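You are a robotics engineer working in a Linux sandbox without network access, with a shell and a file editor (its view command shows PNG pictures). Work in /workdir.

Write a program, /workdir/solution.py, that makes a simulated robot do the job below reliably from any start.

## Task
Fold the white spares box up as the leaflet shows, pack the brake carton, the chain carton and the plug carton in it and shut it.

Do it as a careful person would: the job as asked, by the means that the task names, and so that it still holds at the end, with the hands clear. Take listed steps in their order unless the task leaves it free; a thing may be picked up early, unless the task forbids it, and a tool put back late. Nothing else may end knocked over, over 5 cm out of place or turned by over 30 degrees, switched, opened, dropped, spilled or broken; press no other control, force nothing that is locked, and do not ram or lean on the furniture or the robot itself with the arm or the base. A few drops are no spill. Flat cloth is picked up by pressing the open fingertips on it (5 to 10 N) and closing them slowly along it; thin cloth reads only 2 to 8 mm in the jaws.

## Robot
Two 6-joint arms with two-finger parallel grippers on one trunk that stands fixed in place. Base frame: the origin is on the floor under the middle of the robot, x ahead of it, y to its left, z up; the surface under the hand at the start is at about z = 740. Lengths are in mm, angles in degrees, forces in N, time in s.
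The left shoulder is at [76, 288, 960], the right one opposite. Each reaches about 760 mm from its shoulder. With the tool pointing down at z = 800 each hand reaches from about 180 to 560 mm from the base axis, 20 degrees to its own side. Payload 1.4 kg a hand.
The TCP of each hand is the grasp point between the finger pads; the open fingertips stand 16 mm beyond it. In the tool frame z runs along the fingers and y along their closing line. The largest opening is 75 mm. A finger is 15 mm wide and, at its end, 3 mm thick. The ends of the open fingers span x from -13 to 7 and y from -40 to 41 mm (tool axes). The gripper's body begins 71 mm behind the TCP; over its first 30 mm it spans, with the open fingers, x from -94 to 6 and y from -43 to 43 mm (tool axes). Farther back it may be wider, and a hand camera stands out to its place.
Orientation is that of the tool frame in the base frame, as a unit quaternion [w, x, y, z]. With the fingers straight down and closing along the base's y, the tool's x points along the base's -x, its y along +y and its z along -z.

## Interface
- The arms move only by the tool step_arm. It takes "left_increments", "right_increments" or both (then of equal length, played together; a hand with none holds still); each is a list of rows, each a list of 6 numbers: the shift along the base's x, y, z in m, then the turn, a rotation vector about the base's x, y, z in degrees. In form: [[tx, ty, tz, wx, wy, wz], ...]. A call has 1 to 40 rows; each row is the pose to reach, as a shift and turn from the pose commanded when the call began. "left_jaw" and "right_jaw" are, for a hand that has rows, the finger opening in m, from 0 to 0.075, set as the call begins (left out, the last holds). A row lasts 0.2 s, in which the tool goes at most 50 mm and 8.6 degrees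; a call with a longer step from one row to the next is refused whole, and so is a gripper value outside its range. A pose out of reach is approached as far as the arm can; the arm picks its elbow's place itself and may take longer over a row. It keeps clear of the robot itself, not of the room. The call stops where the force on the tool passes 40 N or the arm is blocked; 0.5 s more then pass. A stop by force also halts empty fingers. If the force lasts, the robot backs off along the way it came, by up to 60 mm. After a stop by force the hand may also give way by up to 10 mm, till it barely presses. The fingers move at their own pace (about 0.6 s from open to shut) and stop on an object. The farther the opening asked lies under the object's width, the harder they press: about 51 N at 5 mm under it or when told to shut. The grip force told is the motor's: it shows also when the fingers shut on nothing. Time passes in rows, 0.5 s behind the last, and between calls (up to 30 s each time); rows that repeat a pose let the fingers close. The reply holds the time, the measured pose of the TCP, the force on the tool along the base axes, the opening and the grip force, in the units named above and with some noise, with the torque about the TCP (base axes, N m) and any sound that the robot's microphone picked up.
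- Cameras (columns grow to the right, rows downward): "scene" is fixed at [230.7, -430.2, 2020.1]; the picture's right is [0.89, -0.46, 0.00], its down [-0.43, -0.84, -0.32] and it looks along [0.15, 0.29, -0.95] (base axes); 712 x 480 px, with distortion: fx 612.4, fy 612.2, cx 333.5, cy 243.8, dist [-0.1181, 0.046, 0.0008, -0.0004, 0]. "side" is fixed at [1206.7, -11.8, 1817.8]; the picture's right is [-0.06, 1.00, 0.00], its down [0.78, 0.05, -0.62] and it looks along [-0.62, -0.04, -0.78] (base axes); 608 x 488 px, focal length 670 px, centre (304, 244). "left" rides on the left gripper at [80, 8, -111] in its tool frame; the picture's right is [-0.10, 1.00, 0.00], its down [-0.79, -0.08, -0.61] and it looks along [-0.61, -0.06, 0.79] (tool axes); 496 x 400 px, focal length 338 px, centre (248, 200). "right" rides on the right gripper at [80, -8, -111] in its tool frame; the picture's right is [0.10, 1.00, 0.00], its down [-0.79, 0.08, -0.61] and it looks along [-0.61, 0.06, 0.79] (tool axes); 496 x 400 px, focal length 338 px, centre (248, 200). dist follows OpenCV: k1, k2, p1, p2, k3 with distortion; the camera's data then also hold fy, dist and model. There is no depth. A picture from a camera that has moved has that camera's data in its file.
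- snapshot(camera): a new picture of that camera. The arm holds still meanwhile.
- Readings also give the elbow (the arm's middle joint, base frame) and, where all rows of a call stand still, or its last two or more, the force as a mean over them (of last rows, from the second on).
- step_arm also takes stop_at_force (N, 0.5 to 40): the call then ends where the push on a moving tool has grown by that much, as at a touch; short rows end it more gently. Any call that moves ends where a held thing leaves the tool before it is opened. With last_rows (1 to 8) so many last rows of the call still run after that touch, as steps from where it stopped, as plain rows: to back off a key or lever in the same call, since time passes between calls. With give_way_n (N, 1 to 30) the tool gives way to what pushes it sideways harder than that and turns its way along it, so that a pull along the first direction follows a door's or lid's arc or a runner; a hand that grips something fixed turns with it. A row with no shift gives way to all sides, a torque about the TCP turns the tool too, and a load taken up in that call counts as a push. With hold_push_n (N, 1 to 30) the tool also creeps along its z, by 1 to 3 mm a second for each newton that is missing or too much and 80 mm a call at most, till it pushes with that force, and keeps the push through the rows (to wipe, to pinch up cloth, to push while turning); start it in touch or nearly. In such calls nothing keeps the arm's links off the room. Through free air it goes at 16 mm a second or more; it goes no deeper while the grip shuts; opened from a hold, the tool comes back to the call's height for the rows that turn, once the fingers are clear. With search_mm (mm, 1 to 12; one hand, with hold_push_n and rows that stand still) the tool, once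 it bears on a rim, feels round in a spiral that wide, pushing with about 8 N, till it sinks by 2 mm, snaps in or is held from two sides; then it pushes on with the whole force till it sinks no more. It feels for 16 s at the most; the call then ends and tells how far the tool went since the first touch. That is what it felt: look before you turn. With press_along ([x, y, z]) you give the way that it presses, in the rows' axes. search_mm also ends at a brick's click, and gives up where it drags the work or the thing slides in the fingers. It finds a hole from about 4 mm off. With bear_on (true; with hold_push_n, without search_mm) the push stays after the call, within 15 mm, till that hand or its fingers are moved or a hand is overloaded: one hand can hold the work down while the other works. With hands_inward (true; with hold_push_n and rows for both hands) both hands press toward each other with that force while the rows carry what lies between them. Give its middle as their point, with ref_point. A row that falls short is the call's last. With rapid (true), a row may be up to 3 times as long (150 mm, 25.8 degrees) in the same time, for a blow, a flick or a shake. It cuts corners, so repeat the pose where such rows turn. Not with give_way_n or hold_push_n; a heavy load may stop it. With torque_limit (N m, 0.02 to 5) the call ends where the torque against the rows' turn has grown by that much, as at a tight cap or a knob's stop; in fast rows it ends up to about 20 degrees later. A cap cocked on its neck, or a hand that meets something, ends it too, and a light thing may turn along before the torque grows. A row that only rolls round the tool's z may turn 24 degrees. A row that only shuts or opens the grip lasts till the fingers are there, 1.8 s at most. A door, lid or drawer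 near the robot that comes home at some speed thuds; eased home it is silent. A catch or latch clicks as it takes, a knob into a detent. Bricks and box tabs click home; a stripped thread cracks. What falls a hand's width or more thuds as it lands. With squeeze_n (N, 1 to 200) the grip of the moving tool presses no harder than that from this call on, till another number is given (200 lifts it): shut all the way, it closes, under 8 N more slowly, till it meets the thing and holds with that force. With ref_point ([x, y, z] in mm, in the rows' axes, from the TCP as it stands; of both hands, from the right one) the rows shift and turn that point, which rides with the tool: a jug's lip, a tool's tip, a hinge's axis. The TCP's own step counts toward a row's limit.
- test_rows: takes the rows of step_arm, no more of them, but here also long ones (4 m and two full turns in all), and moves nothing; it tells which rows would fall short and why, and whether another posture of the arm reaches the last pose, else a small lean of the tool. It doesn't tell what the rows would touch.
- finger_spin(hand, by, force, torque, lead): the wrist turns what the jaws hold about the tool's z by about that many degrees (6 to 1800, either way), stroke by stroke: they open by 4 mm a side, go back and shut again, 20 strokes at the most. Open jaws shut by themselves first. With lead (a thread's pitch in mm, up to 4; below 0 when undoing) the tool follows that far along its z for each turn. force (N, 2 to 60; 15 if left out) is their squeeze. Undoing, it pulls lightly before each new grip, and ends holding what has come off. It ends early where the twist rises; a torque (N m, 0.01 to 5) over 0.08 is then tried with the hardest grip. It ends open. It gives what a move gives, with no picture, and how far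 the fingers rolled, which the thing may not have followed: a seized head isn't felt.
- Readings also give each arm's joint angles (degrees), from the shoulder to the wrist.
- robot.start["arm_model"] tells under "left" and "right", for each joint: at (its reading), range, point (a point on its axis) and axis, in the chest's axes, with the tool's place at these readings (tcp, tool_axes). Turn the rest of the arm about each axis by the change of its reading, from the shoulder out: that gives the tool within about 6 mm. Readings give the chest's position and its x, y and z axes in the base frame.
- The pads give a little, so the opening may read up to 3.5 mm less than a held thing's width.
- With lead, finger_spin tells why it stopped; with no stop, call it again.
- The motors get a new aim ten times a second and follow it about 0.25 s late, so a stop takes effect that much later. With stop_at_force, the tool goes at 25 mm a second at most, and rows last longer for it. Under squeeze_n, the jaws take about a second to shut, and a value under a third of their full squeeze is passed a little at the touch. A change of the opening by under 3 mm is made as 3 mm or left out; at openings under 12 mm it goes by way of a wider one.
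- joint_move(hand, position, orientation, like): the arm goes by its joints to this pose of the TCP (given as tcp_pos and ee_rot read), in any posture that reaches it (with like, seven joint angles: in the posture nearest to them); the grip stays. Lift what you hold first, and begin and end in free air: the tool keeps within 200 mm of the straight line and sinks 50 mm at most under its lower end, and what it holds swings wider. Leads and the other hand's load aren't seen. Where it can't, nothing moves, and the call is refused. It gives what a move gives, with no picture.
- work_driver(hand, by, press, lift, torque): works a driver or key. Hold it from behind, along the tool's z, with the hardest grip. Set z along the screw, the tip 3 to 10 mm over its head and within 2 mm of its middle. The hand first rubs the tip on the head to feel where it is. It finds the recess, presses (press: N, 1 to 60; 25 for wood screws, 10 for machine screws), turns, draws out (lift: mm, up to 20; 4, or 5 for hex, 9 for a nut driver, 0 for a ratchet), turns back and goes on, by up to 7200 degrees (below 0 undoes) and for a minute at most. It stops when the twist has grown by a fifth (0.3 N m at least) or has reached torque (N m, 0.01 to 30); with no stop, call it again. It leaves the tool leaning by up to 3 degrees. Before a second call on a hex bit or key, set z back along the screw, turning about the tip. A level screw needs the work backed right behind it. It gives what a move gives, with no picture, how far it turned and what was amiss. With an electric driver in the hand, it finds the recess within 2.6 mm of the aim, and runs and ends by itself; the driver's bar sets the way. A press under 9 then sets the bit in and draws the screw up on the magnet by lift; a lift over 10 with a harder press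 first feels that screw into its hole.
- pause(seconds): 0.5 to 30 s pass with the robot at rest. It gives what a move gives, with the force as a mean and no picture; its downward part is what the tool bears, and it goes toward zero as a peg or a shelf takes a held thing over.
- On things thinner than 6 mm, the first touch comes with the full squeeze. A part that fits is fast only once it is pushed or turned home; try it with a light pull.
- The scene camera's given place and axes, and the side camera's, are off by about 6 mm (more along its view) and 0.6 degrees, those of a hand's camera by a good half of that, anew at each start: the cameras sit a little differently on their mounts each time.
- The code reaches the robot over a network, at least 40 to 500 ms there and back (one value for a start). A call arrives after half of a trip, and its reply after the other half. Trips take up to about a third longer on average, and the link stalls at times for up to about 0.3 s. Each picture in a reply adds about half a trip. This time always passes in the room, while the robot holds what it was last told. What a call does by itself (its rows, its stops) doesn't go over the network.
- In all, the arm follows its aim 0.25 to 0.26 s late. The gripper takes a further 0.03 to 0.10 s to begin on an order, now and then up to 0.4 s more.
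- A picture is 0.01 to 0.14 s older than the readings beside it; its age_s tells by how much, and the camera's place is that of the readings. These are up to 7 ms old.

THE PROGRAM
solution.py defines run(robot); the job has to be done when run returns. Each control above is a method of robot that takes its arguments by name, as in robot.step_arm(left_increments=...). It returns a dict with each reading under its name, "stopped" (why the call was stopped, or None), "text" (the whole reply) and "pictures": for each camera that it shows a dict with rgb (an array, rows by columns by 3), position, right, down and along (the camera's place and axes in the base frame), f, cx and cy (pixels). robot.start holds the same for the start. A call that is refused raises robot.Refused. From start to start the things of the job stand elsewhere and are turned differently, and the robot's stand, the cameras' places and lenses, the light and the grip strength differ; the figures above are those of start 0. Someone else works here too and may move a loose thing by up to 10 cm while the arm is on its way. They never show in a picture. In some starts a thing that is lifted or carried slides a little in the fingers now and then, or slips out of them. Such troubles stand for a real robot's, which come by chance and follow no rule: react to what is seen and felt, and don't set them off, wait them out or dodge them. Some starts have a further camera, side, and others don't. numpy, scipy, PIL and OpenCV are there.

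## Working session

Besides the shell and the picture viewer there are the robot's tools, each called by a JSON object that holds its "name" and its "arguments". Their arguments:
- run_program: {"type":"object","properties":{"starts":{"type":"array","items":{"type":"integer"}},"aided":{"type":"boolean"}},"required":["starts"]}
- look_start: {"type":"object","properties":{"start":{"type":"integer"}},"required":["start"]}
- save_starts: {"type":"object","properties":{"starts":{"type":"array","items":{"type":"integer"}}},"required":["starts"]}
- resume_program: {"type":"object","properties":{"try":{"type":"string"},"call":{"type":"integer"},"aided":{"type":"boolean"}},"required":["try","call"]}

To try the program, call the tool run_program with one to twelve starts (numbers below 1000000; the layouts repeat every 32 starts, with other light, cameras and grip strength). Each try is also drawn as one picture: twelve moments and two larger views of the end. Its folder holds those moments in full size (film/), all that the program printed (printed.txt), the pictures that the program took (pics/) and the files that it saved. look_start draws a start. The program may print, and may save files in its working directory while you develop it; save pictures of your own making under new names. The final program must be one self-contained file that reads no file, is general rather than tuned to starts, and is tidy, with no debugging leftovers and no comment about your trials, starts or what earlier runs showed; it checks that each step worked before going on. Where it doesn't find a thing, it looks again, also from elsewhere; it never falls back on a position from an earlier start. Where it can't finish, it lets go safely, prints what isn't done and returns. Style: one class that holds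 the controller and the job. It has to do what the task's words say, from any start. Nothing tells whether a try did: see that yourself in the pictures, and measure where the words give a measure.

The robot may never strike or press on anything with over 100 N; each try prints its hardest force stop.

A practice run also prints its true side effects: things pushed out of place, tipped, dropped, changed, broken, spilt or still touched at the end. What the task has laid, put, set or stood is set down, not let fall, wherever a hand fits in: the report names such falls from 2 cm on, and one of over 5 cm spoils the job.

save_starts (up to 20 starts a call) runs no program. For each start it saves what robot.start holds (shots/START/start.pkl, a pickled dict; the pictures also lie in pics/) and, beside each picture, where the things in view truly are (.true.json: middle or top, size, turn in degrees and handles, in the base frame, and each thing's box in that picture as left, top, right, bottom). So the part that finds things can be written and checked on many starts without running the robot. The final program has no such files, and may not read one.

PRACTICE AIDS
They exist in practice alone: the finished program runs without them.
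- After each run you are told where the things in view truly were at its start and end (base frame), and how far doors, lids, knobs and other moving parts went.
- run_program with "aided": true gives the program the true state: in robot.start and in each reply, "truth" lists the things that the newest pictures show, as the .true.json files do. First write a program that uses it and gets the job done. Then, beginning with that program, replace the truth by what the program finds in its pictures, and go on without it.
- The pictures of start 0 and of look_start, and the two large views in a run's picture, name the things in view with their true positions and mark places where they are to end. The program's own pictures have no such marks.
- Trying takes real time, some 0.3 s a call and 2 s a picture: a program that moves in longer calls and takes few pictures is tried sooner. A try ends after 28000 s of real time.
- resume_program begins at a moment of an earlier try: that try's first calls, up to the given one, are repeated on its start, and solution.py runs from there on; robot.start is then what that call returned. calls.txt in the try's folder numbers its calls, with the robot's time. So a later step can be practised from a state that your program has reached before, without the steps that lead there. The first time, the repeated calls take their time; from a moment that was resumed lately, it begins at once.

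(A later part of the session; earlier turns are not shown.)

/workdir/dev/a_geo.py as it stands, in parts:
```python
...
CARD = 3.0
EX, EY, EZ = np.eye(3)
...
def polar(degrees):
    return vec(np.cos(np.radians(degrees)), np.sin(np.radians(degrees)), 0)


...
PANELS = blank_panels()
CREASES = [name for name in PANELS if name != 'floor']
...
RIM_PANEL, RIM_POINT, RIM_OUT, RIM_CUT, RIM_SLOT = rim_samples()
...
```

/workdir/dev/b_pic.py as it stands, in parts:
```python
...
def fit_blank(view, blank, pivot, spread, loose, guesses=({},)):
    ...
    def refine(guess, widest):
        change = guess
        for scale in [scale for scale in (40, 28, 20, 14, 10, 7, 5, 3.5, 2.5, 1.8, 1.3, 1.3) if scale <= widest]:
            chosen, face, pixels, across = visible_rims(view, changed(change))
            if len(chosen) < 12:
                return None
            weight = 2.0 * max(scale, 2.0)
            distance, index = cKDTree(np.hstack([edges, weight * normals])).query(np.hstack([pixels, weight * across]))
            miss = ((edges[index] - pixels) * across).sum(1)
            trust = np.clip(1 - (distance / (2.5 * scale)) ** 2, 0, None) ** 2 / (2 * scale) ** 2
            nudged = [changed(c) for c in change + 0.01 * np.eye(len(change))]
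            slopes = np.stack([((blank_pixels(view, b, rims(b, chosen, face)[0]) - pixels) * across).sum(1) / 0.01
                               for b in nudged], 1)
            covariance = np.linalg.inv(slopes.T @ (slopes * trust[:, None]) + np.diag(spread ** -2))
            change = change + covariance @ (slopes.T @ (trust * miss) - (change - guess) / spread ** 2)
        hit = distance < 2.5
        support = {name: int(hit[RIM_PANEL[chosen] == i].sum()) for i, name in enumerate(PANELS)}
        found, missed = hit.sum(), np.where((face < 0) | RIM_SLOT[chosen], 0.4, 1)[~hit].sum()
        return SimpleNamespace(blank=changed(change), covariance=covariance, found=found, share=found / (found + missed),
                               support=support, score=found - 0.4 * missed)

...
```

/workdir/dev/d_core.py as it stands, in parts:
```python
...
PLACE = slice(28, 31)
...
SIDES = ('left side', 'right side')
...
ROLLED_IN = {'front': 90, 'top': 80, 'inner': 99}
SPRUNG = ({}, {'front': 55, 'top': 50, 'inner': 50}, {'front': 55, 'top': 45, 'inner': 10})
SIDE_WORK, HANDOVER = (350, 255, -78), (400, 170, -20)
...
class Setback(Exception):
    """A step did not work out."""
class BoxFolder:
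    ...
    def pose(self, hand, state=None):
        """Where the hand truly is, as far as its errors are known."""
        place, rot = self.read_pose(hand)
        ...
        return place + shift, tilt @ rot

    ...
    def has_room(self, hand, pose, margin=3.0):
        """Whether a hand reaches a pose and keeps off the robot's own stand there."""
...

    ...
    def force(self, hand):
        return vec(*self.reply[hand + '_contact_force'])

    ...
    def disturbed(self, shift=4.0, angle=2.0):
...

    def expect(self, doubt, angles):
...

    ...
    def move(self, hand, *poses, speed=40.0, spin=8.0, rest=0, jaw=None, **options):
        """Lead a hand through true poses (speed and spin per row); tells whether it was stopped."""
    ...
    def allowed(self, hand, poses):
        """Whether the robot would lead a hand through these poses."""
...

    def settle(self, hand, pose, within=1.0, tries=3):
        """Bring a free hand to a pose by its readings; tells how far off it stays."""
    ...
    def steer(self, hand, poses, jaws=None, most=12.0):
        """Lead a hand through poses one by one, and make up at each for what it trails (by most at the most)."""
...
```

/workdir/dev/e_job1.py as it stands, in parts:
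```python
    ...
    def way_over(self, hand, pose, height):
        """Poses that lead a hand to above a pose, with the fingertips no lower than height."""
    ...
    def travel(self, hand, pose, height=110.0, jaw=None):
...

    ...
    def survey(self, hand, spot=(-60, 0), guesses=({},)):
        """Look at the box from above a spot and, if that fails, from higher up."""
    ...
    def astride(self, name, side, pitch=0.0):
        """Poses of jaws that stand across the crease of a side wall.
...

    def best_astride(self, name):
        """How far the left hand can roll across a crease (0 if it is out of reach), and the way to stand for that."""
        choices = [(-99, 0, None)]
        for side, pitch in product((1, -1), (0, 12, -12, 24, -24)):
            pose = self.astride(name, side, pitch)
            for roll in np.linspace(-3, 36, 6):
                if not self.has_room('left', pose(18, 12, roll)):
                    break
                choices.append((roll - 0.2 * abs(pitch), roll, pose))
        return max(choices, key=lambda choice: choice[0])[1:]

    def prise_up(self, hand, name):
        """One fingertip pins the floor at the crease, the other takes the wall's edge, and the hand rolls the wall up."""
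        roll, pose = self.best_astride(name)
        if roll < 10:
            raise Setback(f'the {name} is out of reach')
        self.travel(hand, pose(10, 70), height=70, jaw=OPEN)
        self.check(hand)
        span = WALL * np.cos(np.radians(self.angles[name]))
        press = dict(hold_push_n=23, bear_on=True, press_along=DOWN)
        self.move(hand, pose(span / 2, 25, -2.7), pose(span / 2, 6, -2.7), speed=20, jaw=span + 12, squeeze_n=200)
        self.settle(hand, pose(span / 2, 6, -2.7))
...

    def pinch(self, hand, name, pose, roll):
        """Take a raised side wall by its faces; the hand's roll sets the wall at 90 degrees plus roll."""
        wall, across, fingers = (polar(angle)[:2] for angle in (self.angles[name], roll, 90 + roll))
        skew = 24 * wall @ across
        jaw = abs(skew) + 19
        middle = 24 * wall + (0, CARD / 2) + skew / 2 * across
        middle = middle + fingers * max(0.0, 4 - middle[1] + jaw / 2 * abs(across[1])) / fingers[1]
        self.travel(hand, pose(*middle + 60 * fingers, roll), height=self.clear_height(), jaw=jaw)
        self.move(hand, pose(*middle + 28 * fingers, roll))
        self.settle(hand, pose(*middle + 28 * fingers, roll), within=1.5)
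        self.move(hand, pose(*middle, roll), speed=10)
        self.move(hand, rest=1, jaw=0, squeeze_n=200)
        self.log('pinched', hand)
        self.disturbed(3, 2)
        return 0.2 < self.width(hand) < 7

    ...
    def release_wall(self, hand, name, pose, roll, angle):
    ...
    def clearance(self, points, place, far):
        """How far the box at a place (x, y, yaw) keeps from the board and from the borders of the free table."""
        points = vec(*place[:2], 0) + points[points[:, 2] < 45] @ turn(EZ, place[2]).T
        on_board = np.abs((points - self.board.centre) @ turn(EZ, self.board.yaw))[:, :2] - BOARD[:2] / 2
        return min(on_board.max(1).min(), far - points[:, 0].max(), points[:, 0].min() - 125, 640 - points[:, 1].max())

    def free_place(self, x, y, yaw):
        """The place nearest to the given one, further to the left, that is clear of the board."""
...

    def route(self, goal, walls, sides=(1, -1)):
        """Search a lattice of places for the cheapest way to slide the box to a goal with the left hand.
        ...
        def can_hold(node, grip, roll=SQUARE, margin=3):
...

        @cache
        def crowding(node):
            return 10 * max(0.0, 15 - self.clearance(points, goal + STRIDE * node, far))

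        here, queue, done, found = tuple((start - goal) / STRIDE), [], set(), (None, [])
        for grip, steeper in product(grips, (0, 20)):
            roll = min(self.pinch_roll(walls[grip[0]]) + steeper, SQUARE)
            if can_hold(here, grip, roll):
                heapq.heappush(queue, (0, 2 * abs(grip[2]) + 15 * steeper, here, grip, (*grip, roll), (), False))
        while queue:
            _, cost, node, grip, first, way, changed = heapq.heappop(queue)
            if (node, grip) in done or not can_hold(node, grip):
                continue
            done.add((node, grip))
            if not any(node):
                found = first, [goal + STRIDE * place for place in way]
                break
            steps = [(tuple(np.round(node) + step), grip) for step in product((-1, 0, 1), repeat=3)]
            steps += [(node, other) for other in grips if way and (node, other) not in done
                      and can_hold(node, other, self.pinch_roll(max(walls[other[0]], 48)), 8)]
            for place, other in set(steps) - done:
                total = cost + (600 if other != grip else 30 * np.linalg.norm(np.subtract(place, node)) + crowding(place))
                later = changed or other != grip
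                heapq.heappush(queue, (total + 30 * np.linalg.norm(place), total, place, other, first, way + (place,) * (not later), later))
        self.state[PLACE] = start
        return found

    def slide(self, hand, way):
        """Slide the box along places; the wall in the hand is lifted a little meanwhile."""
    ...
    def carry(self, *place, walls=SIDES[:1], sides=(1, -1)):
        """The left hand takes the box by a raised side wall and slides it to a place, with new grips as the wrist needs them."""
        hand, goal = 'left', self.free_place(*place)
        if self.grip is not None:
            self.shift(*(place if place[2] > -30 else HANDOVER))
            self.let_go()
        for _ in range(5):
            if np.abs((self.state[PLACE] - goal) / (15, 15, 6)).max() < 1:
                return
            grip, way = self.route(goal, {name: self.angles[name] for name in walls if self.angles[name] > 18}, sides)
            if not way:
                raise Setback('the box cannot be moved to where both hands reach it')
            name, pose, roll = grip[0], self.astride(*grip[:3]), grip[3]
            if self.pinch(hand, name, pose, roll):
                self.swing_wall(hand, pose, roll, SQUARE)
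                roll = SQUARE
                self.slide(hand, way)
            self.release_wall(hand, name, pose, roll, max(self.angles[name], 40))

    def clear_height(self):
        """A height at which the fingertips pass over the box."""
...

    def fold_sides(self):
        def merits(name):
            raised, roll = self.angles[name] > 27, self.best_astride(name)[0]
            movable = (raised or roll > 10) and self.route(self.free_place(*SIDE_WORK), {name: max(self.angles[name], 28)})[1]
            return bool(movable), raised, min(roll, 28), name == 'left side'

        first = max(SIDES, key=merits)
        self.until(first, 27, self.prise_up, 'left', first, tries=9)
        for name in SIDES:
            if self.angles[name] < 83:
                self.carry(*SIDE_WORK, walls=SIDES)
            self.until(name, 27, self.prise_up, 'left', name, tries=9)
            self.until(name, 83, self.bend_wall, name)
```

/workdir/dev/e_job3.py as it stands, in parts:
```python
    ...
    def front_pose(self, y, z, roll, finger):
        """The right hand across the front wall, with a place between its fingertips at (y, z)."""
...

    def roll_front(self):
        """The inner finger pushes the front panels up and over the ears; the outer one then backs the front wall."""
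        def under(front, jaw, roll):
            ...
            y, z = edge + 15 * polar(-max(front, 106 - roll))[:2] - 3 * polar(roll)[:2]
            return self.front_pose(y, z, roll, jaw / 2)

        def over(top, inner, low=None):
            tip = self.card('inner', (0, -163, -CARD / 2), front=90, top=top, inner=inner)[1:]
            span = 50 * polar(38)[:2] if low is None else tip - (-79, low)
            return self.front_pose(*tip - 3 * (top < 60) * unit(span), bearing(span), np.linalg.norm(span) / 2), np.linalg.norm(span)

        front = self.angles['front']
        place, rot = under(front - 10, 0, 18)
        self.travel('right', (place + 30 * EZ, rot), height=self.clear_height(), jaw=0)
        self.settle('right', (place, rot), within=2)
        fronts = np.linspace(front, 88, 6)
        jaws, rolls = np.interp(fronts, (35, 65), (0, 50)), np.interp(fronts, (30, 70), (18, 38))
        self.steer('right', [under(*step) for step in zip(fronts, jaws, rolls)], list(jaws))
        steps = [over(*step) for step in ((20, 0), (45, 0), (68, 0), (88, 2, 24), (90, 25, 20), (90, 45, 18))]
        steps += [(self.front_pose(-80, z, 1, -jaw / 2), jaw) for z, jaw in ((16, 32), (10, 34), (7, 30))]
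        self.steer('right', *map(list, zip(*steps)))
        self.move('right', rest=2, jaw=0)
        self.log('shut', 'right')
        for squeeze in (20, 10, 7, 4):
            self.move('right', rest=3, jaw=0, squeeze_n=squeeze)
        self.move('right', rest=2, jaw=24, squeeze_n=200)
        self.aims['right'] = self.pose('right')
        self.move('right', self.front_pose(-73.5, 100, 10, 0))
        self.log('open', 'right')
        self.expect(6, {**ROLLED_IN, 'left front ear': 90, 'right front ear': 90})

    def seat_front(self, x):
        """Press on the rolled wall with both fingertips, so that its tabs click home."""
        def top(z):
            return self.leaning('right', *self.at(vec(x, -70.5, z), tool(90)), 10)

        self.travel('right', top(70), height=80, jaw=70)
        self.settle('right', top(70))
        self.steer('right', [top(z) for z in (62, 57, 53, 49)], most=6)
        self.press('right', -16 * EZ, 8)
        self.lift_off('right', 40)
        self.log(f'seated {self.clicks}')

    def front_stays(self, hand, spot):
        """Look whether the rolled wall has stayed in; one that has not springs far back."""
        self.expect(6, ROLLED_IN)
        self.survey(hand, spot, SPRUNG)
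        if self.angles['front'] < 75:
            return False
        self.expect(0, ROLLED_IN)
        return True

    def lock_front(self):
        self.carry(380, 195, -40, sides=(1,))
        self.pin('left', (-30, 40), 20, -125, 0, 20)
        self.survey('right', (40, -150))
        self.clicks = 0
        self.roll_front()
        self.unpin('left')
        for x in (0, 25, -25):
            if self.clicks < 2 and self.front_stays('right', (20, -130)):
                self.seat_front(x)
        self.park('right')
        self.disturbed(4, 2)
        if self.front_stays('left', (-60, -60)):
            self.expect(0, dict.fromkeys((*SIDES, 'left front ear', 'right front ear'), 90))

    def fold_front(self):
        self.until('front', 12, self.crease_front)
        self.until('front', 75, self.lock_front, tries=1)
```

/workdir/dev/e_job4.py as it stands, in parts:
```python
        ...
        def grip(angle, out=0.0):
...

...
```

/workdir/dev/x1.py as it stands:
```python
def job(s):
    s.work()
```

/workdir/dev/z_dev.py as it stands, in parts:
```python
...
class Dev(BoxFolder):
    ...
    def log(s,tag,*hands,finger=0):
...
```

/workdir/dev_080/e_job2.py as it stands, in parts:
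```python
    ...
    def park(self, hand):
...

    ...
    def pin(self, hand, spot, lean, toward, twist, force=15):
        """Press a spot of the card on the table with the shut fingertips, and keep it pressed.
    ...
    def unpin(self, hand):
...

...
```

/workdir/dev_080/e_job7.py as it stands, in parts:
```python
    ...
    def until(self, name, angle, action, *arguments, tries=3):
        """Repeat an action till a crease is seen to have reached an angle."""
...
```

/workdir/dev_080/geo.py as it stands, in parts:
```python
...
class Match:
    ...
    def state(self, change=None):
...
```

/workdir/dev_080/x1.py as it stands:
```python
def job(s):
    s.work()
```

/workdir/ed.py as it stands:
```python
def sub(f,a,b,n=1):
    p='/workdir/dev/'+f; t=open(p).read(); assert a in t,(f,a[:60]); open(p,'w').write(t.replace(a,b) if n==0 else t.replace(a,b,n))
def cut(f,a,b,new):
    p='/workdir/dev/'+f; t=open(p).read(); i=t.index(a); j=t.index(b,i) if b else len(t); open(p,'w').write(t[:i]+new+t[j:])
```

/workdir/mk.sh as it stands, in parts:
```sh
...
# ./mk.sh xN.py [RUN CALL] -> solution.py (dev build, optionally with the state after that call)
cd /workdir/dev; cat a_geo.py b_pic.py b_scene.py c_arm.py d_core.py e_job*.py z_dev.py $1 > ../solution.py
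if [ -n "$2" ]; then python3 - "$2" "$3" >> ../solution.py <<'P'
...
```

{"name": "resume_program", "arguments": {"try": "081_start21", "call": 326, "aided": true}}

```text
start 21: the program ran to its end; ended at 523 s after 12 calls; force stops 0; side effects: spares box is still touched; picture: runs/082_start21/film.png
truly, at the start (base frame, mm): white spares box middle [335.0, 311.0, 741.0], turned -23.0 degrees; brake carton middle [268.0, -50.0, 762.0], turned -84.0 degrees; white spares box inside top [336.0, 313.0, 743.0], turned -23.0 degrees; chain carton middle [353.0, -47.0, 761.0], turned -94.0 degrees; plug carton middle [438.0, -44.0, 763.0], turned -85.0 degrees; spares board middle [348.0, -47.0, 746.0], turned -88.0 degrees; white spares box left side middle [224.0, 359.0, 741.0], turned to 0.0 degrees (shut 90.0, open 0.0); white spares box left front ear middle [184.0, 265.0, 741.0], turned to -0.0 degrees (shut 90.0, open 0.0); white spares box front wall middle [296.0, 219.0, 741.0], turned to -0.0 degrees (shut 90.0, open 0.0); white spares box wall top middle [285.0, 194.0, 741.0], turned to -0.0 degrees (shut 90.0, open 0.0); white spares box inner wall middle [274.0, 169.0, 741.0], turned to -0.0 degrees (shut 90.0, open 0.0); white spares box left back ear middle [264.0, 451.0, 741.0], turned to 0.0 degrees (shut 90.0, open 0.0); white spares box back wall middle [375.0, 404.0, 741.0], turned to -0.0 degrees (shut 90.0, open 0.0); white spares box right front ear middle [406.0, 170.0, 741.0], turned to -0.0 degrees (shut 90.0, open 0.0); white spares box right side middle [446.0, 264.0, 741.0], turned to 0.0 degrees (shut 90.0, open 0.0); white spares box right back ear middle [485.0, 356.0, 741.0], turned to 0.0 degrees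 (shut 90.0, open 0.0)
truly, at the end (base frame, mm): white spares box middle [386.0, 220.0, 741.0], turned -40.0 degrees; brake carton middle [268.0, -50.0, 762.0], turned -84.0 degrees; white spares box inside top [387.0, 221.0, 743.0], turned -40.0 degrees; chain carton middle [353.0, -47.0, 761.0], turned -94.0 degrees; plug carton middle [438.0, -44.0, 763.0], turned -85.0 degrees; white spares box front wall middle [336.0, 161.0, 766.0], turned to 89.5 degrees (shut 90.0, open 0.0); white spares box inner wall middle [341.0, 166.0, 767.0], turned to 97.1 degrees (shut 90.0, open 0.0); white spares box right front ear middle [390.0, 120.0, 765.0], turned to 89.6 degrees (shut 90.0, open 0.0); white spares box wall top middle [339.0, 163.0, 790.0], turned to 81.9 degrees (shut 90.0, open 0.0); white spares box back wall middle [450.0, 297.0, 742.0], turned to 0.3 degrees (shut 90.0, open 0.0); white spares box left side middle [311.0, 281.0, 766.0], turned to 90.2 degrees (shut 90.0, open 0.0); white spares box left back ear middle [367.0, 363.0, 765.0], turned to -21.1 degrees (shut 90.0, open 0.0); white spares box right side middle [460.0, 158.0, 766.0], turned to 90.2 degrees (shut 90.0, open 0.0); white spares box left front ear middle [287.0, 206.0, 765.0], turned to 89.6 degrees (shut 90.0, open 0.0); white spares box right back ear middle [531.0, 226.0, 765.0], turned to -23.9 degrees (shut 90.0, open 0.0); white spares box lid middle [511.0, 371.0, 742.0], turned to -0.3 degrees (shut 90.0, open 0.0)
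truly, parts that move: white spares box left side turns from 90 (shut) to 0 (open) degrees: 0 at the start, 0 to 152.1 on the way, 90.2 at the end; white spares box left front ear turns from 90 (shut) to 0 (open) degrees: -0 at the start, -43.8 to 143.8 on the way, 89.6 at the end; white spares box front wall turns from 90 (shut) to 0 (open) degrees: -0 at the start, -0.1 to 90.6 on the way, 89.5 at the end; white spares box wall top turns from 90 (shut) to 0 (open) degrees: -0 at the start, -0.1 to 98.5 on the way, 81.9 at the end; white spares box inner wall turns from 90 (shut) to 0 (open) degrees: -0 at the start, -0 to 113.8 on the way, 97.1 at the end; white spares box left back ear turns from 90 (shut) to 0 (open) degrees: 0 at the start, -44.2 to 1.4 on the way, -21.1 at the end; white spares box back wall turns from 90 (shut) to 0 (open) degrees: -0 at the start, -1.4 to 0.5 on the way, 0.3 at the end; white spares box right front ear turns from 90 (shut) to 0 (open) degrees: -0 at the start, -48.5 to 140.1 on the way, 89.6 at the end
```

```bash
cd /workdir && cat runs/082*/log.txt
```

```text
0 [ 30.1 -71.8  10.2] [  1.  -10.2   1.8] 8.3 59.0 [90.2, 66.2, 113.8] 0
25 [ 30.3 -71.8  10.3] [0.1 7.6 5.1] 8.6 26.3 [90.2, 66.2, 113.7] 0
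15 [ 30.5 -72.   10.2] [-0.5  7.3  5.2] 8.8 18.7 [90.2, 66.1, 113.7] 0
d5 [ 30.4 -72.3   9. ] [ 1.2 -7.5  8.1] 8.8 19.0 [90.2, 66.2, 113.7] 0
d10 [ 30.2 -72.5   8.2] [ 0.3  3.3 14.3] 8.9 19.1 [90.1, 66.7, 113.2] 0
d15 [ 28.8 -72.8   6.8] [ 1.  3. 18.] 9.0 19.7 [90.0, 69.8, 110.2] 0
d20 [ 28.2 -73.1   4.8] [ 1.7 -6.  21.4] 9.0 17.7 [89.7, 77.7, 102.7] 0
   #334 heard: click, click
d25 [ 28.1 -73.8   2.9] [ 2.8 -0.5 25. ] 9.1 18.0 [89.7, 80.5, 100.0] 2
10 [ 27.4 -73.4  -1.3] [ 2.4 -5.6 19.4] 9.4 12.6 [89.6, 82.0, 98.5] 2
7 [ 27.4 -73.2  -4. ] [ 2.5  3.3 15.4] 9.4 6.4 [89.6, 82.5, 97.9] 2
up [ 29.8 -71.7   2.4] [-1.2 11.9 -6.8] 9.4 6.5 [89.6, 82.5, 97.9] 2
open [ 30.  -70.8   2.8] [-0.2  2.7 -2.9] 24.2 0.1 [89.5, 81.9, 97.1] 2
```

```bash
cd /workdir && python3 - <<'E'
from ed import *
cut('e_job3.py',"        front = self.angles['front']\n","    def front_stays",'''        front = self.angles['front']
        if self.angles['inner'] < 35:
            fronts = np.linspace(front, 88, 6)
            jaws, rolls = np.interp(fronts, (35, 65), (0, 50)), np.interp(fronts, (30, 70), (18, 38))
            steps = [(under(front - 10, 0, 18), 0), *((under(*step), step[1]) for step in zip(fronts, jaws, rolls))]
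            steps += [over(*step) for step in ((20, 0), (45, 0), (68, 0), (88, 2, 24))]
        else:
            steps = [(self.front_pose(y, 21, 43, -30), 60) for y in (-135, -110, -95, -81, -80)]
        ((place, rot), jaw), *steps = steps + [over(90, 25, 20), over(90, 45, 18)]
        steps += [(self.front_pose(-80, z, 1, -jaw / 2), jaw) for z, jaw in ((17, 32), (14, 33), (13, 29))]
        self.travel('right', (place + 30 * EZ, rot), height=self.clear_height(), jaw=jaw)
        self.settle('right', (place, rot), within=2)
        self.steer('right', *map(list, zip(*steps)))
        self.move('right', rest=2, jaw=0)
        self.log('shut', 'right')

    def seat_front(self):
        """The pads slide down the rolled wall, which takes the inner panel along till its tabs click home."""
        self.clicks = 0
        place, rot = self.aims['right'] = self.pose('right')
        for squeeze in (15, 20, 11):
            self.move('right', rest=3, jaw=0, squeeze_n=squeeze)
            for depth in range(10, 41, 5):
                if self.clicks < 2 and self.force('right')[2] < 29:
                    self.move('right', (place - depth * EZ, rot), speed=5)
            self.log(f'seated {self.clicks}', 'right')
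            self.move('right', rest=4, jaw=0, squeeze_n=6)
            self.move('right', (place + 8 * (self.clicks < 2) * EZ, rot), speed=10)
            if self.clicks >= 2:
                break
        self.move('right', rest=2, jaw=24, squeeze_n=200)
        self.aims['right'] = self.pose('right')
        self.move('right', self.front_pose(-73.5, 100, 10, 0))
        self.log('open', 'right')

''')
cut('e_job3.py',"    def front_stays",None,'''    def lock_front(self):
        self.carry(380, 195, -40, sides=(1,))
        self.pin('left', (-30, 40), 20, -125, 0, 20)
        self.survey('right', (40, -150))
        self.roll_front()
        self.seat_front()
        self.unpin('left')
        self.expect(0, ROLLED_IN)
        if self.clicks < 2:
            self.expect(6, ROLLED_IN)
            self.survey('right', (20, -130), SPRUNG)
        self.park('right')
        self.disturbed(4, 2)
        self.survey('left', (-60, -60))
        if self.angles['front'] > 75:
            self.expect(0, {**ROLLED_IN, **dict.fromkeys((*SIDES, 'left front ear', 'right front ear'), 90)})

    def fold_front(self):
        self.until('front', 12, self.crease_front)
        self.until('front', 75, self.lock_front)

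''')
sub('d_core.py',"SPRUNG = ({}, {'front': 55, 'top': 50, 'inner': 50}, {'front': 55, 'top': 45, 'inner': 10})","SPRUNG = ({}, {'front': 52, 'top': 55, 'inner': 62}, {'front': 52, 'top': 50, 'inner': 10})")
sub('b_pic.py',"""        support = {name: int(hit[RIM_PANEL[chosen] == i].sum()) for i, name in enumerate(PANELS)}
""","""        support = {name: int(hit[RIM_PANEL[chosen] == i].sum()) for i, name in enumerate(PANELS)}
        for name in CREASES[::-1]:
            support[PANELS[name][0]] += support[name]
""")
E
cat > dev/x2.py <<'E'
def job(s):
    s.expect(6,ROLLED_IN); s.survey('right',(20,-130),SPRUNG); s.park('right'); s.survey('left',(-60,-60)); s.fold_front(); s.log('end')
E
./mk.sh x2.py 081_start18 272; grep -n "support" dev/*.py | grep -v "^dev/geo\|^dev/b_pic"
```

```text
dev/d_core.py:244:            if fit.support[name] >= 4:
```

{"name": "resume_program", "arguments": {"try": "081_start18", "call": 272, "aided": true}}

```text
start 18: the program ran to its end; ended at 552 s after 42 calls; force stops 0; side effects: none; picture: runs/083_start18/film.png
truly, at the start (base frame, mm): white spares box middle [336.0, 110.0, 741.0], turned -48.0 degrees; brake carton middle [340.0, -367.0, 762.0], turned -14.0 degrees; white spares box inside top [337.0, 111.0, 743.0], turned -48.0 degrees; chain carton middle [366.0, -286.0, 761.0], turned -24.0 degrees; plug carton middle [392.0, -205.0, 763.0], turned -15.0 degrees; white spares box front wall middle [261.0, 42.0, 741.0], turned to -0.0 degrees (shut 90.0, open 0.0); white spares box wall top middle [240.0, 24.0, 741.0], turned to -0.0 degrees (shut 90.0, open 0.0); white spares box inner wall middle [220.0, 6.0, 741.0], turned to -0.0 degrees (shut 90.0, open 0.0); spares board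 middle [365.0, -291.0, 746.0], turned -18.0 degrees; white spares box left front ear middle [179.0, 131.0, 741.0], turned to -0.0 degrees (shut 90.0, open 0.0); white spares box right front ear middle [340.0, -48.0, 741.0], turned to -0.0 degrees (shut 90.0, open 0.0); white spares box left side middle [255.0, 200.0, 741.0], turned to 0.0 degrees (shut 90.0, open 0.0); white spares box right side middle [416.0, 20.0, 741.0], turned to 0.0 degrees (shut 90.0, open 0.0); white spares box back wall middle [411.0, 177.0, 741.0], turned to -0.0 degrees (shut 90.0, open 0.0); white spares box left back ear middle [329.0, 266.0, 741.0], turned to 0.0 degrees (shut 90.0, open 0.0); white spares box right back ear middle [491.0, 87.0, 741.0], turned to 0.0 degrees (shut 90.0, open 0.0)
truly, at the end (base frame, mm): white spares box middle [384.0, 197.0, 741.0], turned -40.0 degrees; brake carton middle [340.0, -367.0, 762.0], turned -14.0 degrees; white spares box inside top [385.0, 199.0, 743.0], turned -40.0 degrees; chain carton middle [366.0, -286.0, 761.0], turned -24.0 degrees; plug carton middle [392.0, -205.0, 763.0], turned -15.0 degrees; white spares box wall top middle [336.0, 142.0, 790.0], turned to 81.5 degrees (shut 90.0, open 0.0); white spares box left front ear middle [285.0, 185.0, 766.0], turned to 89.6 degrees (shut 90.0, open 0.0); white spares box inner wall middle [338.0, 144.0, 767.0], turned to 97.6 degrees (shut 90.0, open 0.0); white spares box front wall middle [334.0, 139.0, 766.0], turned to 89.5 degrees (shut 90.0, open 0.0); white spares box left side middle [310.0, 260.0, 766.0], turned to 90.0 degrees (shut 90.0, open 0.0); white spares box right front ear middle [387.0, 98.0, 765.0], turned to 89.6 degrees (shut 90.0, open 0.0); white spares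 box right side middle [457.0, 135.0, 766.0], turned to 90.8 degrees (shut 90.0, open 0.0); white spares box left back ear middle [367.0, 341.0, 765.0], turned to -20.5 degrees (shut 90.0, open 0.0); white spares box back wall middle [449.0, 274.0, 742.0], turned to 0.2 degrees (shut 90.0, open 0.0); white spares box right back ear middle [528.0, 203.0, 766.0], turned to -22.9 degrees (shut 90.0, open 0.0); white spares box lid middle [511.0, 347.0, 742.0], turned to -0.3 degrees (shut 90.0, open 0.0)
truly, parts that move: white spares box front wall turns from 90 (shut) to 0 (open) degrees: -0 at the start, -1.4 to 90.8 on the way, 89.5 at the end; white spares box wall top turns from 90 (shut) to 0 (open) degrees: -0 at the start, -0 to 97.1 on the way, 81.5 at the end; white spares box inner wall turns from 90 (shut) to 0 (open) degrees: -0 at the start, -0 to 111.6 on the way, 97.6 at the end; white spares box left front ear turns from 90 (shut) to 0 (open) degrees: -0 at the start, -42.1 to 132.2 on the way, 89.6 at the end; white spares box right front ear turns from 90 (shut) to 0 (open) degrees: -0 at the start, -46.2 to 137.4 on the way, 89.6 at the end; white spares box left side turns from 90 (shut) to 0 (open) degrees: 0 at the start, 0 to 151.6 on the way, 90 at the end; white spares box right side turns from 90 (shut) to 0 (open) degrees: 0 at the start, 0 to 152.7 on the way, 90.8 at the end; white spares box back wall turns from 90 (shut) to 0 (open) degrees: -0 at the start, -2.2 to 0.8 on the way, 0.2 at the end
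```

```bash
cd /workdir && python3 lg.py 083_start18 . xxx
```

```text
== 083_start18
 #274 look r 132/0.94 moved[0.1 -0.1 0. ] ls=85±3(89) fw=52±3(52) wt=55±5(55) iw=63±5(64)
 #277 look l 78/0.62 moved[-0.2 -1.5 -0.1] 
 #281 stopped in row 5 (left hand): touch
[497 #282] pinned: l tip[-27 41 0] F[-1 0 16] w0 box(384, 198, -41, 0)
 #284 look r 62/0.97 moved[1.7 -1.9 -0.2] 
[508 #287] steer: r tip[29 -65 61] F[1 -4 1] w60 
[510 #288] steer: r tip[30 -50 62] F[-2 -5 2] w60 
[511 #289] steer: r tip[29 -41 56] F[-1 -5 2] w60 fw=54
[512 #290] steer: r tip[30 -39 57] F[-1 -5 0] w60 fw=57
 #291 stopped in row 5 (right hand): the held thing left the tool; the commanded pose is now the measured one
[515 #292] steer: r tip[29 -41 38] F[0 2 4] w42 fw=77 wt=51 iw=74 lfe=89 rfe=89 ls=90 rs=91
 #293 stopped in row 2 (right hand): the held thing left the tool; the commanded pose is now the measured one
[518 #294] steer: r tip[30 -44 28] F[-1 6 0] w34 fw=84 wt=59 iw=79
[520 #295] steer: r tip[30 -61 12] F[-2 -7 -2] w31 fw=88 wt=62 iw=74 box(384, 198, -40, 0)
 #296 right hand SHORT: row 2 (row 2: joint 4 at its end (1 is at the shoulder); short by 7 mm and 0 degrees)
[523 #297] steer: r tip[29 -41 9] F[0 -3 -1] w33 fw=87 wt=70 iw=82 box(383, 198, -41, 0)
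[524 #298] steer: r tip[30 -47 8] F[-1 2 -5] w28 wt=72 iw=85 box(383, 197, -41, 0)
[526 #299] shut: r tip[30 -69 11] F[-1 -9 0] w8 fw=90 wt=70 iw=110 box(384, 197, -40, 0)
 #305 heard: click, click
[534 #305] seated 2: r tip[27 -72 2] F[3 -5 23] w9 wt=80 iw=100 box(383, 198, -40, 0)
[540 #309] open: r tip[30 -72 101] F[0 5 0] w24 wt=82 iw=98 box(384, 197, -40, 0)
 #314 look l 100/0.76 moved[-1.9 0.6 0.3] lfe=85±3(90) ls=86±3(90)
[552 #314] end: 
```

```bash
cd /workdir && python3 - <<'E'
from ed import *
sub('e_job3.py',"self.front_pose(y, 21, 43, -30)","self.front_pose(y, 26, 43, -30)")
sub('e_job3.py',"self.carry(380, 195, -40, sides=(1,))","self.carry(372, 186, -40, sides=(1,))")
sub('e_job1.py',"""        return min(on_board.max(1).min(), far""","""        return min((on_board.max(1) + 20 * (points[:, 2] > 18)).min(), far""")
E
python3 lg.py 081_start17 . 'STEP 1' 'look.*/0.[89]|look.*/1.0|touch|let go' 50;  python3 lg.py 081_start21 . 'STEP 1' 'look.*/0.[89]|look.*/1.0|touch|let go' 30
```

```text
== 081_start17
[9 #8] located [411 122 -10] 07 board [512 -184 740] 84: box(414, 117, -10, 0)
[23 #16] STEP 0: 
[43 #23] squeeze: l tip[-121 -0 1] F[-3 4 22] w47 box(417, 117, -10, 0)
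[50 #25] roll 36: l tip[-121 -3 5] F[4 1 20] w9 ls=4 box(399, 119, -10, 0)
[73 #37] squeeze: l tip[-122 1 2] F[-3 -3 23] w46 ls=6 box(405, 119, -9, 0)
[79 #39] roll 36: l tip[-117 3 17] F[8 -6 22] w44 ls=49 box(405, 120, -9, 0)
[92 #50] squeeze: l tip[-118 1 3] F[-5 -3 23] w42 ls=24 box(404, 121, -9, 0)
[98 #52] roll 36: l tip[-114 3 16] F[6 -4 23] w40 ls=68
 #56 left hand SHORT: row 6 (row 6: the arm would meet the robot's body; short by 16 mm and 8 degrees)
 #57 left hand SHORT: row 1 (row 1: the arm would meet the robot's body; short by 4 mm and 1 degrees)
 #61 left hand SHORT: row 1 (row 1: the arm would meet the robot's body; short by 9 mm and 0 degrees)
[113 #62] pinched: l tip[-134 -0 38] F[0 3 2] w0 ls=36 box(403, 122, -9, 0)
 #67 left hand SHORT: row 5 (row 5: the arm would meet the robot's body; short by 18 mm and 7 degrees)
 #72 left hand SHORT: row 1 (row 1: the arm would meet the robot's body; short by 8 mm and 0 degrees)
[128 #73] pinched: l tip[-133 0 37] F[0 1 2] w0 
 #78 left hand SHORT: row 5 (row 5: the arm would meet the robot's body; short by 19 mm and 8 degrees)
 #83 left hand SHORT: row 1 (row 1: the arm would meet the robot's body; short by 8 mm and 0 degrees)
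[144 #84] pinched: l tip[-133 0 38] F[0 1 2] w0 
 #89 left hand SHORT: row 5 (row 5: the arm would meet the robot's body; short by 19 mm and 8 degrees)
 #94 left hand SHORT: row 1 (row 1: the arm would meet the robot's body; short by 9 mm and 0 degrees)
[159 #95] pinched: l tip[-134 -0 38] F[0 3 1] w0 
 #100 left hand SHORT: row 5 (row 5: the arm would meet the robot's body; short by 20 mm and 8 degrees)
 #105 left hand SHORT: row 1 (row 1: the arm would meet the robot's body; short by 7 mm and 0 degrees)
[175 #106] pinched: l tip[-133 0 36 ] F[0 0 1] w0 box(404, 122, -9, 0)
 #111 left hand SHORT: row 24 (row 24: the arm would meet the robot's body; short by 2 mm and 6 degrees)
 #112 left hand SHORT: row 2 (row 2: joint 6 at its end (1 is at the shoulder); short by 5 mm and 2 degrees)
 #113 left hand SHORT: row 1 (row 1: joint 6 at its end (1 is at the shoulder); short by 5 mm and 2 degrees)
[190 #115] pinched: l tip[-106 -2 19] F[-1 1 3] w2 ls=55 box(407, 120, -8, 0)
 #116 left hand SHORT: row 19 (row 19: joint 4 at its end (1 is at the shoulder); short by 4 mm and 5 degrees) | stopped in row 20 (left hand): the force on the tool passed its limit at 47 N
Setback (side walls up): the left arm met something
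 #118 left hand SHORT: row 4 (row 4: joint 4 at its end (1 is at the shoulder); short by 8 mm and 0 degrees)
[204 #124] located [443 93 -6] 07 board [512 -200 740] 84: lfe=-1 ls=71 lbe=-1 box(446, 105, -7, 0)
[210 #126] STEP 0: 
[220 #131] pinched: l tip[-106 -0 23] F[-1 0 6] w2 ls=84 box(443, 105, -7, 0)
[228 #135] carried [350 255 -78]: l tip[-98 0 24] F[0 -4 2] w2 ls=93 box(356, 266, -77, 1)
[239 #145] pinched: l tip[-107 -0 25] F[1 -2 7] w2 ls=88 box(352, 275, -77, 0)
[251 #149] over -1: l tip[-77 -0 12] F[-1 -3 6] w2 lfe=-44 ls=152 lbe=-44 box(354, 271, -77, 0)
[275 #164] squeeze: l tip[120 -0 -0] F[0 1 24] w47 box(350, 274, -78, 0)
[282 #166] roll 36: l tip[117 -1 4] F[-10 1 24] w10 rs=6 box(352, 260, -78, 0)
[302 #179] squeeze: l tip[120 0 0] F[1 0 24] w47 box(352, 266, -79, 0)
[308 #181] roll 36: l tip[119 -2 4] F[-8 0 23] w9 box(356, 250, -80, 0)
[328 #194] squeeze: l tip[120 -0 0] F[1 2 23] w47 rs=7 box(356, 258, -81, 0)
[334 #196] roll 36: l tip[114 -1 16] F[-8 0 25] w44 rs=52 box(356, 257, -80, 0)
[350 #209] squeeze: l tip[117 0 0] F[1 2 24] w42 rs=25 box(355, 258, -80, 0)
[356 #211] roll 36: l tip[113 -2 15] F[-8 -1 24] w39 rs=71 box(353, 255, -79, 0)
[367 #219] pinched: l tip[112 -1 21] F[1 2 5] w2 rs=55 box(355, 256, -80, 0)
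[380 #223] over -32: l tip[77 0 11] F[1 0 5] w2 rfe=-45 rs=152 rbe=-46 box(357, 255, -78, 0)
[387 #228] STEP 1: 
== 081_start21
[9 #8] located [341 312 -22] 07 board [356 -44 740] 93: box(335, 311, -23, 0)
[21 #16] STEP 0: 
[36 #24] squeeze: l tip[-121 -11 3] F[-2 4 9] w36 box(338, 303, -21, 0)
[42 #26] roll 36: l tip[-112 -20 11] F[6 -4 25] w9 box(333, 293, -21, 0)
[60 #39] squeeze: l tip[-122 -12 3] F[-2 5 9] w34 box(343, 287, -19, 0)
[66 #41] roll 36: l tip[-113 -19 11] F[6 -3 23] w9 lbe=1 box(338, 280, -19, 0)
[83 #53] squeeze: l tip[-120 -11 3] F[-2 5 8] w37 box(346, 273, -17, 0)
[89 #55] roll 36: l tip[-112 -19 10] F[6 -5 24] w9 box(342, 265, -17, 0)
Setback (side walls up): the left side is out of reach
[100 #66] located [344 268 -16] 06 board [352 -44 740] 93: box(344, 268, -17, 0)
[105 #68] STEP 0: 
[122 #78] squeeze: l tip[119 -0 -2] F[-1 2 23] w47 box(345, 268, -17, 0)
[128 #80] roll 36: l tip[124 -1 6] F[-3 2 14] w16 rs=11 box(364, 264, -19, 0)
[145 #91] squeeze: l tip[119 -0 -3 ] F[0 3 23] w46 rs=14 box(355, 269, -20, 0)
[151 #93] roll 36: l tip[122 -1 15] F[-11 0 24] w43 rs=60 box(364, 264, -20, 0)
[160 #101] pinched: l tip[120 -1 24] F[4 1 21] w6 rs=53 box(358, 269, -21, 0)
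[167 #106] carried [350 255 -78]: l tip[88 -4 37] F[0 1 6] w2 ls=1 rs=92 box(348, 264, -79, 0)
[178 #117] pinched: l tip[108 -2 25] F[0 -1 6] w2 rs=69 box(346, 270, -80, 0)
[182 #121] carried [350 255 -78]: l tip[94 -0 29] F[-1 1 2] w2 rs=92 box(350, 258, -78, 0)
[199 #133] squeeze: l tip[-120 -2 0] F[1 1 23] w45 box(349, 268, -79, 0)
[205 #135] roll 36: l tip[-114 -1 17 ] F[5 1 23] w45 ls=44 box(347, 269, -79, 0)
[219 #148] squeeze: l tip[-118 -1 0] F[-2 4 22] w44 ls=20 box(348, 266, -79, 0)
[225 #150] roll 36: l tip[-113 0 16] F[4 1 23] w42 ls=65 box(346, 267, -80, 0)
[235 #159] pinched: l tip[-111 0 21] F[0 0 7] w2 ls=53 box(347, 263, -78, 0)
[247 #163] over -32: l tip[-77 1 13] F[1 0 7] w2 ls=152 lfe=-44 lbe=-44 rs=28 rbe=-2 box(343, 269, -80, 0)
[261 #174] pinched: l tip[-98 -0 26] F[-1 -1 0] w2 ls=94 box(339, 279, -80, 0)
[264 #177] carried [350 255 -78]: l tip[-98 0 25] F[0 0 6] w2 ls=94 box(351, 259, -79, 0)
[275 #187] pinched: l tip[102 -1 29 ] F[1 1 12] w2 rs=69 box(350, 264, -79, 0)
[287 #191] over -17: l tip[78 0 14] F[-1 2 7] w2 rfe=-48 rs=153 rbe=-49 box(353, 248, -78, 0)
[294 #196] STEP 1: 
```

```bash
cd /workdir && python3 - <<'E'
from ed import *
cut('e_job1.py',"    def pinch(self","        self.move(hand, rest=1, jaw=0, squeeze_n=200)\n        self.log('pinched'",'''    def pinch_way(self, angle, pose, roll):
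        """The poses that bring the open jaws round a side wall that stands at an angle, and their opening."""
        wall, across, fingers = (polar(direction)[:2] for direction in (angle, roll, 90 + roll))
        skew = 24 * wall @ across
        jaw = abs(skew) + 19
        middle = 24 * wall + (0, CARD / 2) + skew / 2 * across
        middle = middle + fingers * max(0.0, 4 - middle[1] + jaw / 2 * abs(across[1])) / fingers[1]
        return [pose(*middle + out * fingers, roll) for out in (60, 28, 0)], jaw

    def pinch(self, hand, name, pose, roll):
        """Take a raised side wall by its faces; the hand's roll sets the wall at 90 degrees plus roll."""
        (high, close, low), jaw = self.pinch_way(self.angles[name], pose, roll)
        self.travel(hand, high, height=self.clear_height(), jaw=jaw)
        self.move(hand, close)
        self.settle(hand, close, within=1.5)
        self.move(hand, low, speed=10)
''')
sub('e_job1.py',"""            if can_hold(here, grip, roll):
""","""            self.state[PLACE] = start
            way, _ = self.pinch_way(walls[grip[0]], self.astride(*grip), roll)
            if self.allowed('left', self.way_over('left', way[0], 90) + way) and can_hold(here, grip, roll):
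""")
sub('e_job1.py',"""            self.release_wall(hand, name, pose, roll, max(self.angles[name], 40))
""","""            self.release_wall(hand, name, pose, roll, max(self.angles[name], 40))
        raise Setback('the box does not get to its place')
""")
sub('e_job1.py',"        for _ in range(5):\n            if np.abs((self.state[PLACE] - goal)","        for _ in range(6):\n            if np.abs((self.state[PLACE] - goal)")
cut('e_job1.py',"    def best_astride","    def prise_up",'''    def best_astride(self, name):
        """The best way for the left hand to stand across a crease: its merit, how far the hand can roll (0: out of reach), its poses."""
        choices = [(0, 0, None)]
        for side, pitch in product((1, -1), (0, 12, -12, 24, -24)):
            pose = self.astride(name, side, pitch)
            for roll in np.linspace(-3, 36, 6):
                if not self.has_room('left', pose(18, 12, roll)):
                    break
                choices.append((roll - 0.2 * abs(pitch), roll, pose))
        return max(choices, key=lambda choice: choice[0])

''')
sub('e_job1.py',"roll, pose = self.best_astride(name)","_, roll, pose = self.best_astride(name)")
cut('e_job1.py',"            raised, roll = self.angles[name] > 27","\n        first = max",'''            raised, ease = self.angles[name] > 27, self.best_astride(name)[0]
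            movable = (raised or ease > 10) and self.route(self.free_place(*SIDE_WORK), {name: max(self.angles[name], 28)})[1]
            return bool(movable), raised, min(ease, 33), name == 'left side'
''')
E
./mk.sh x1.py
```

```text
(no output)
```

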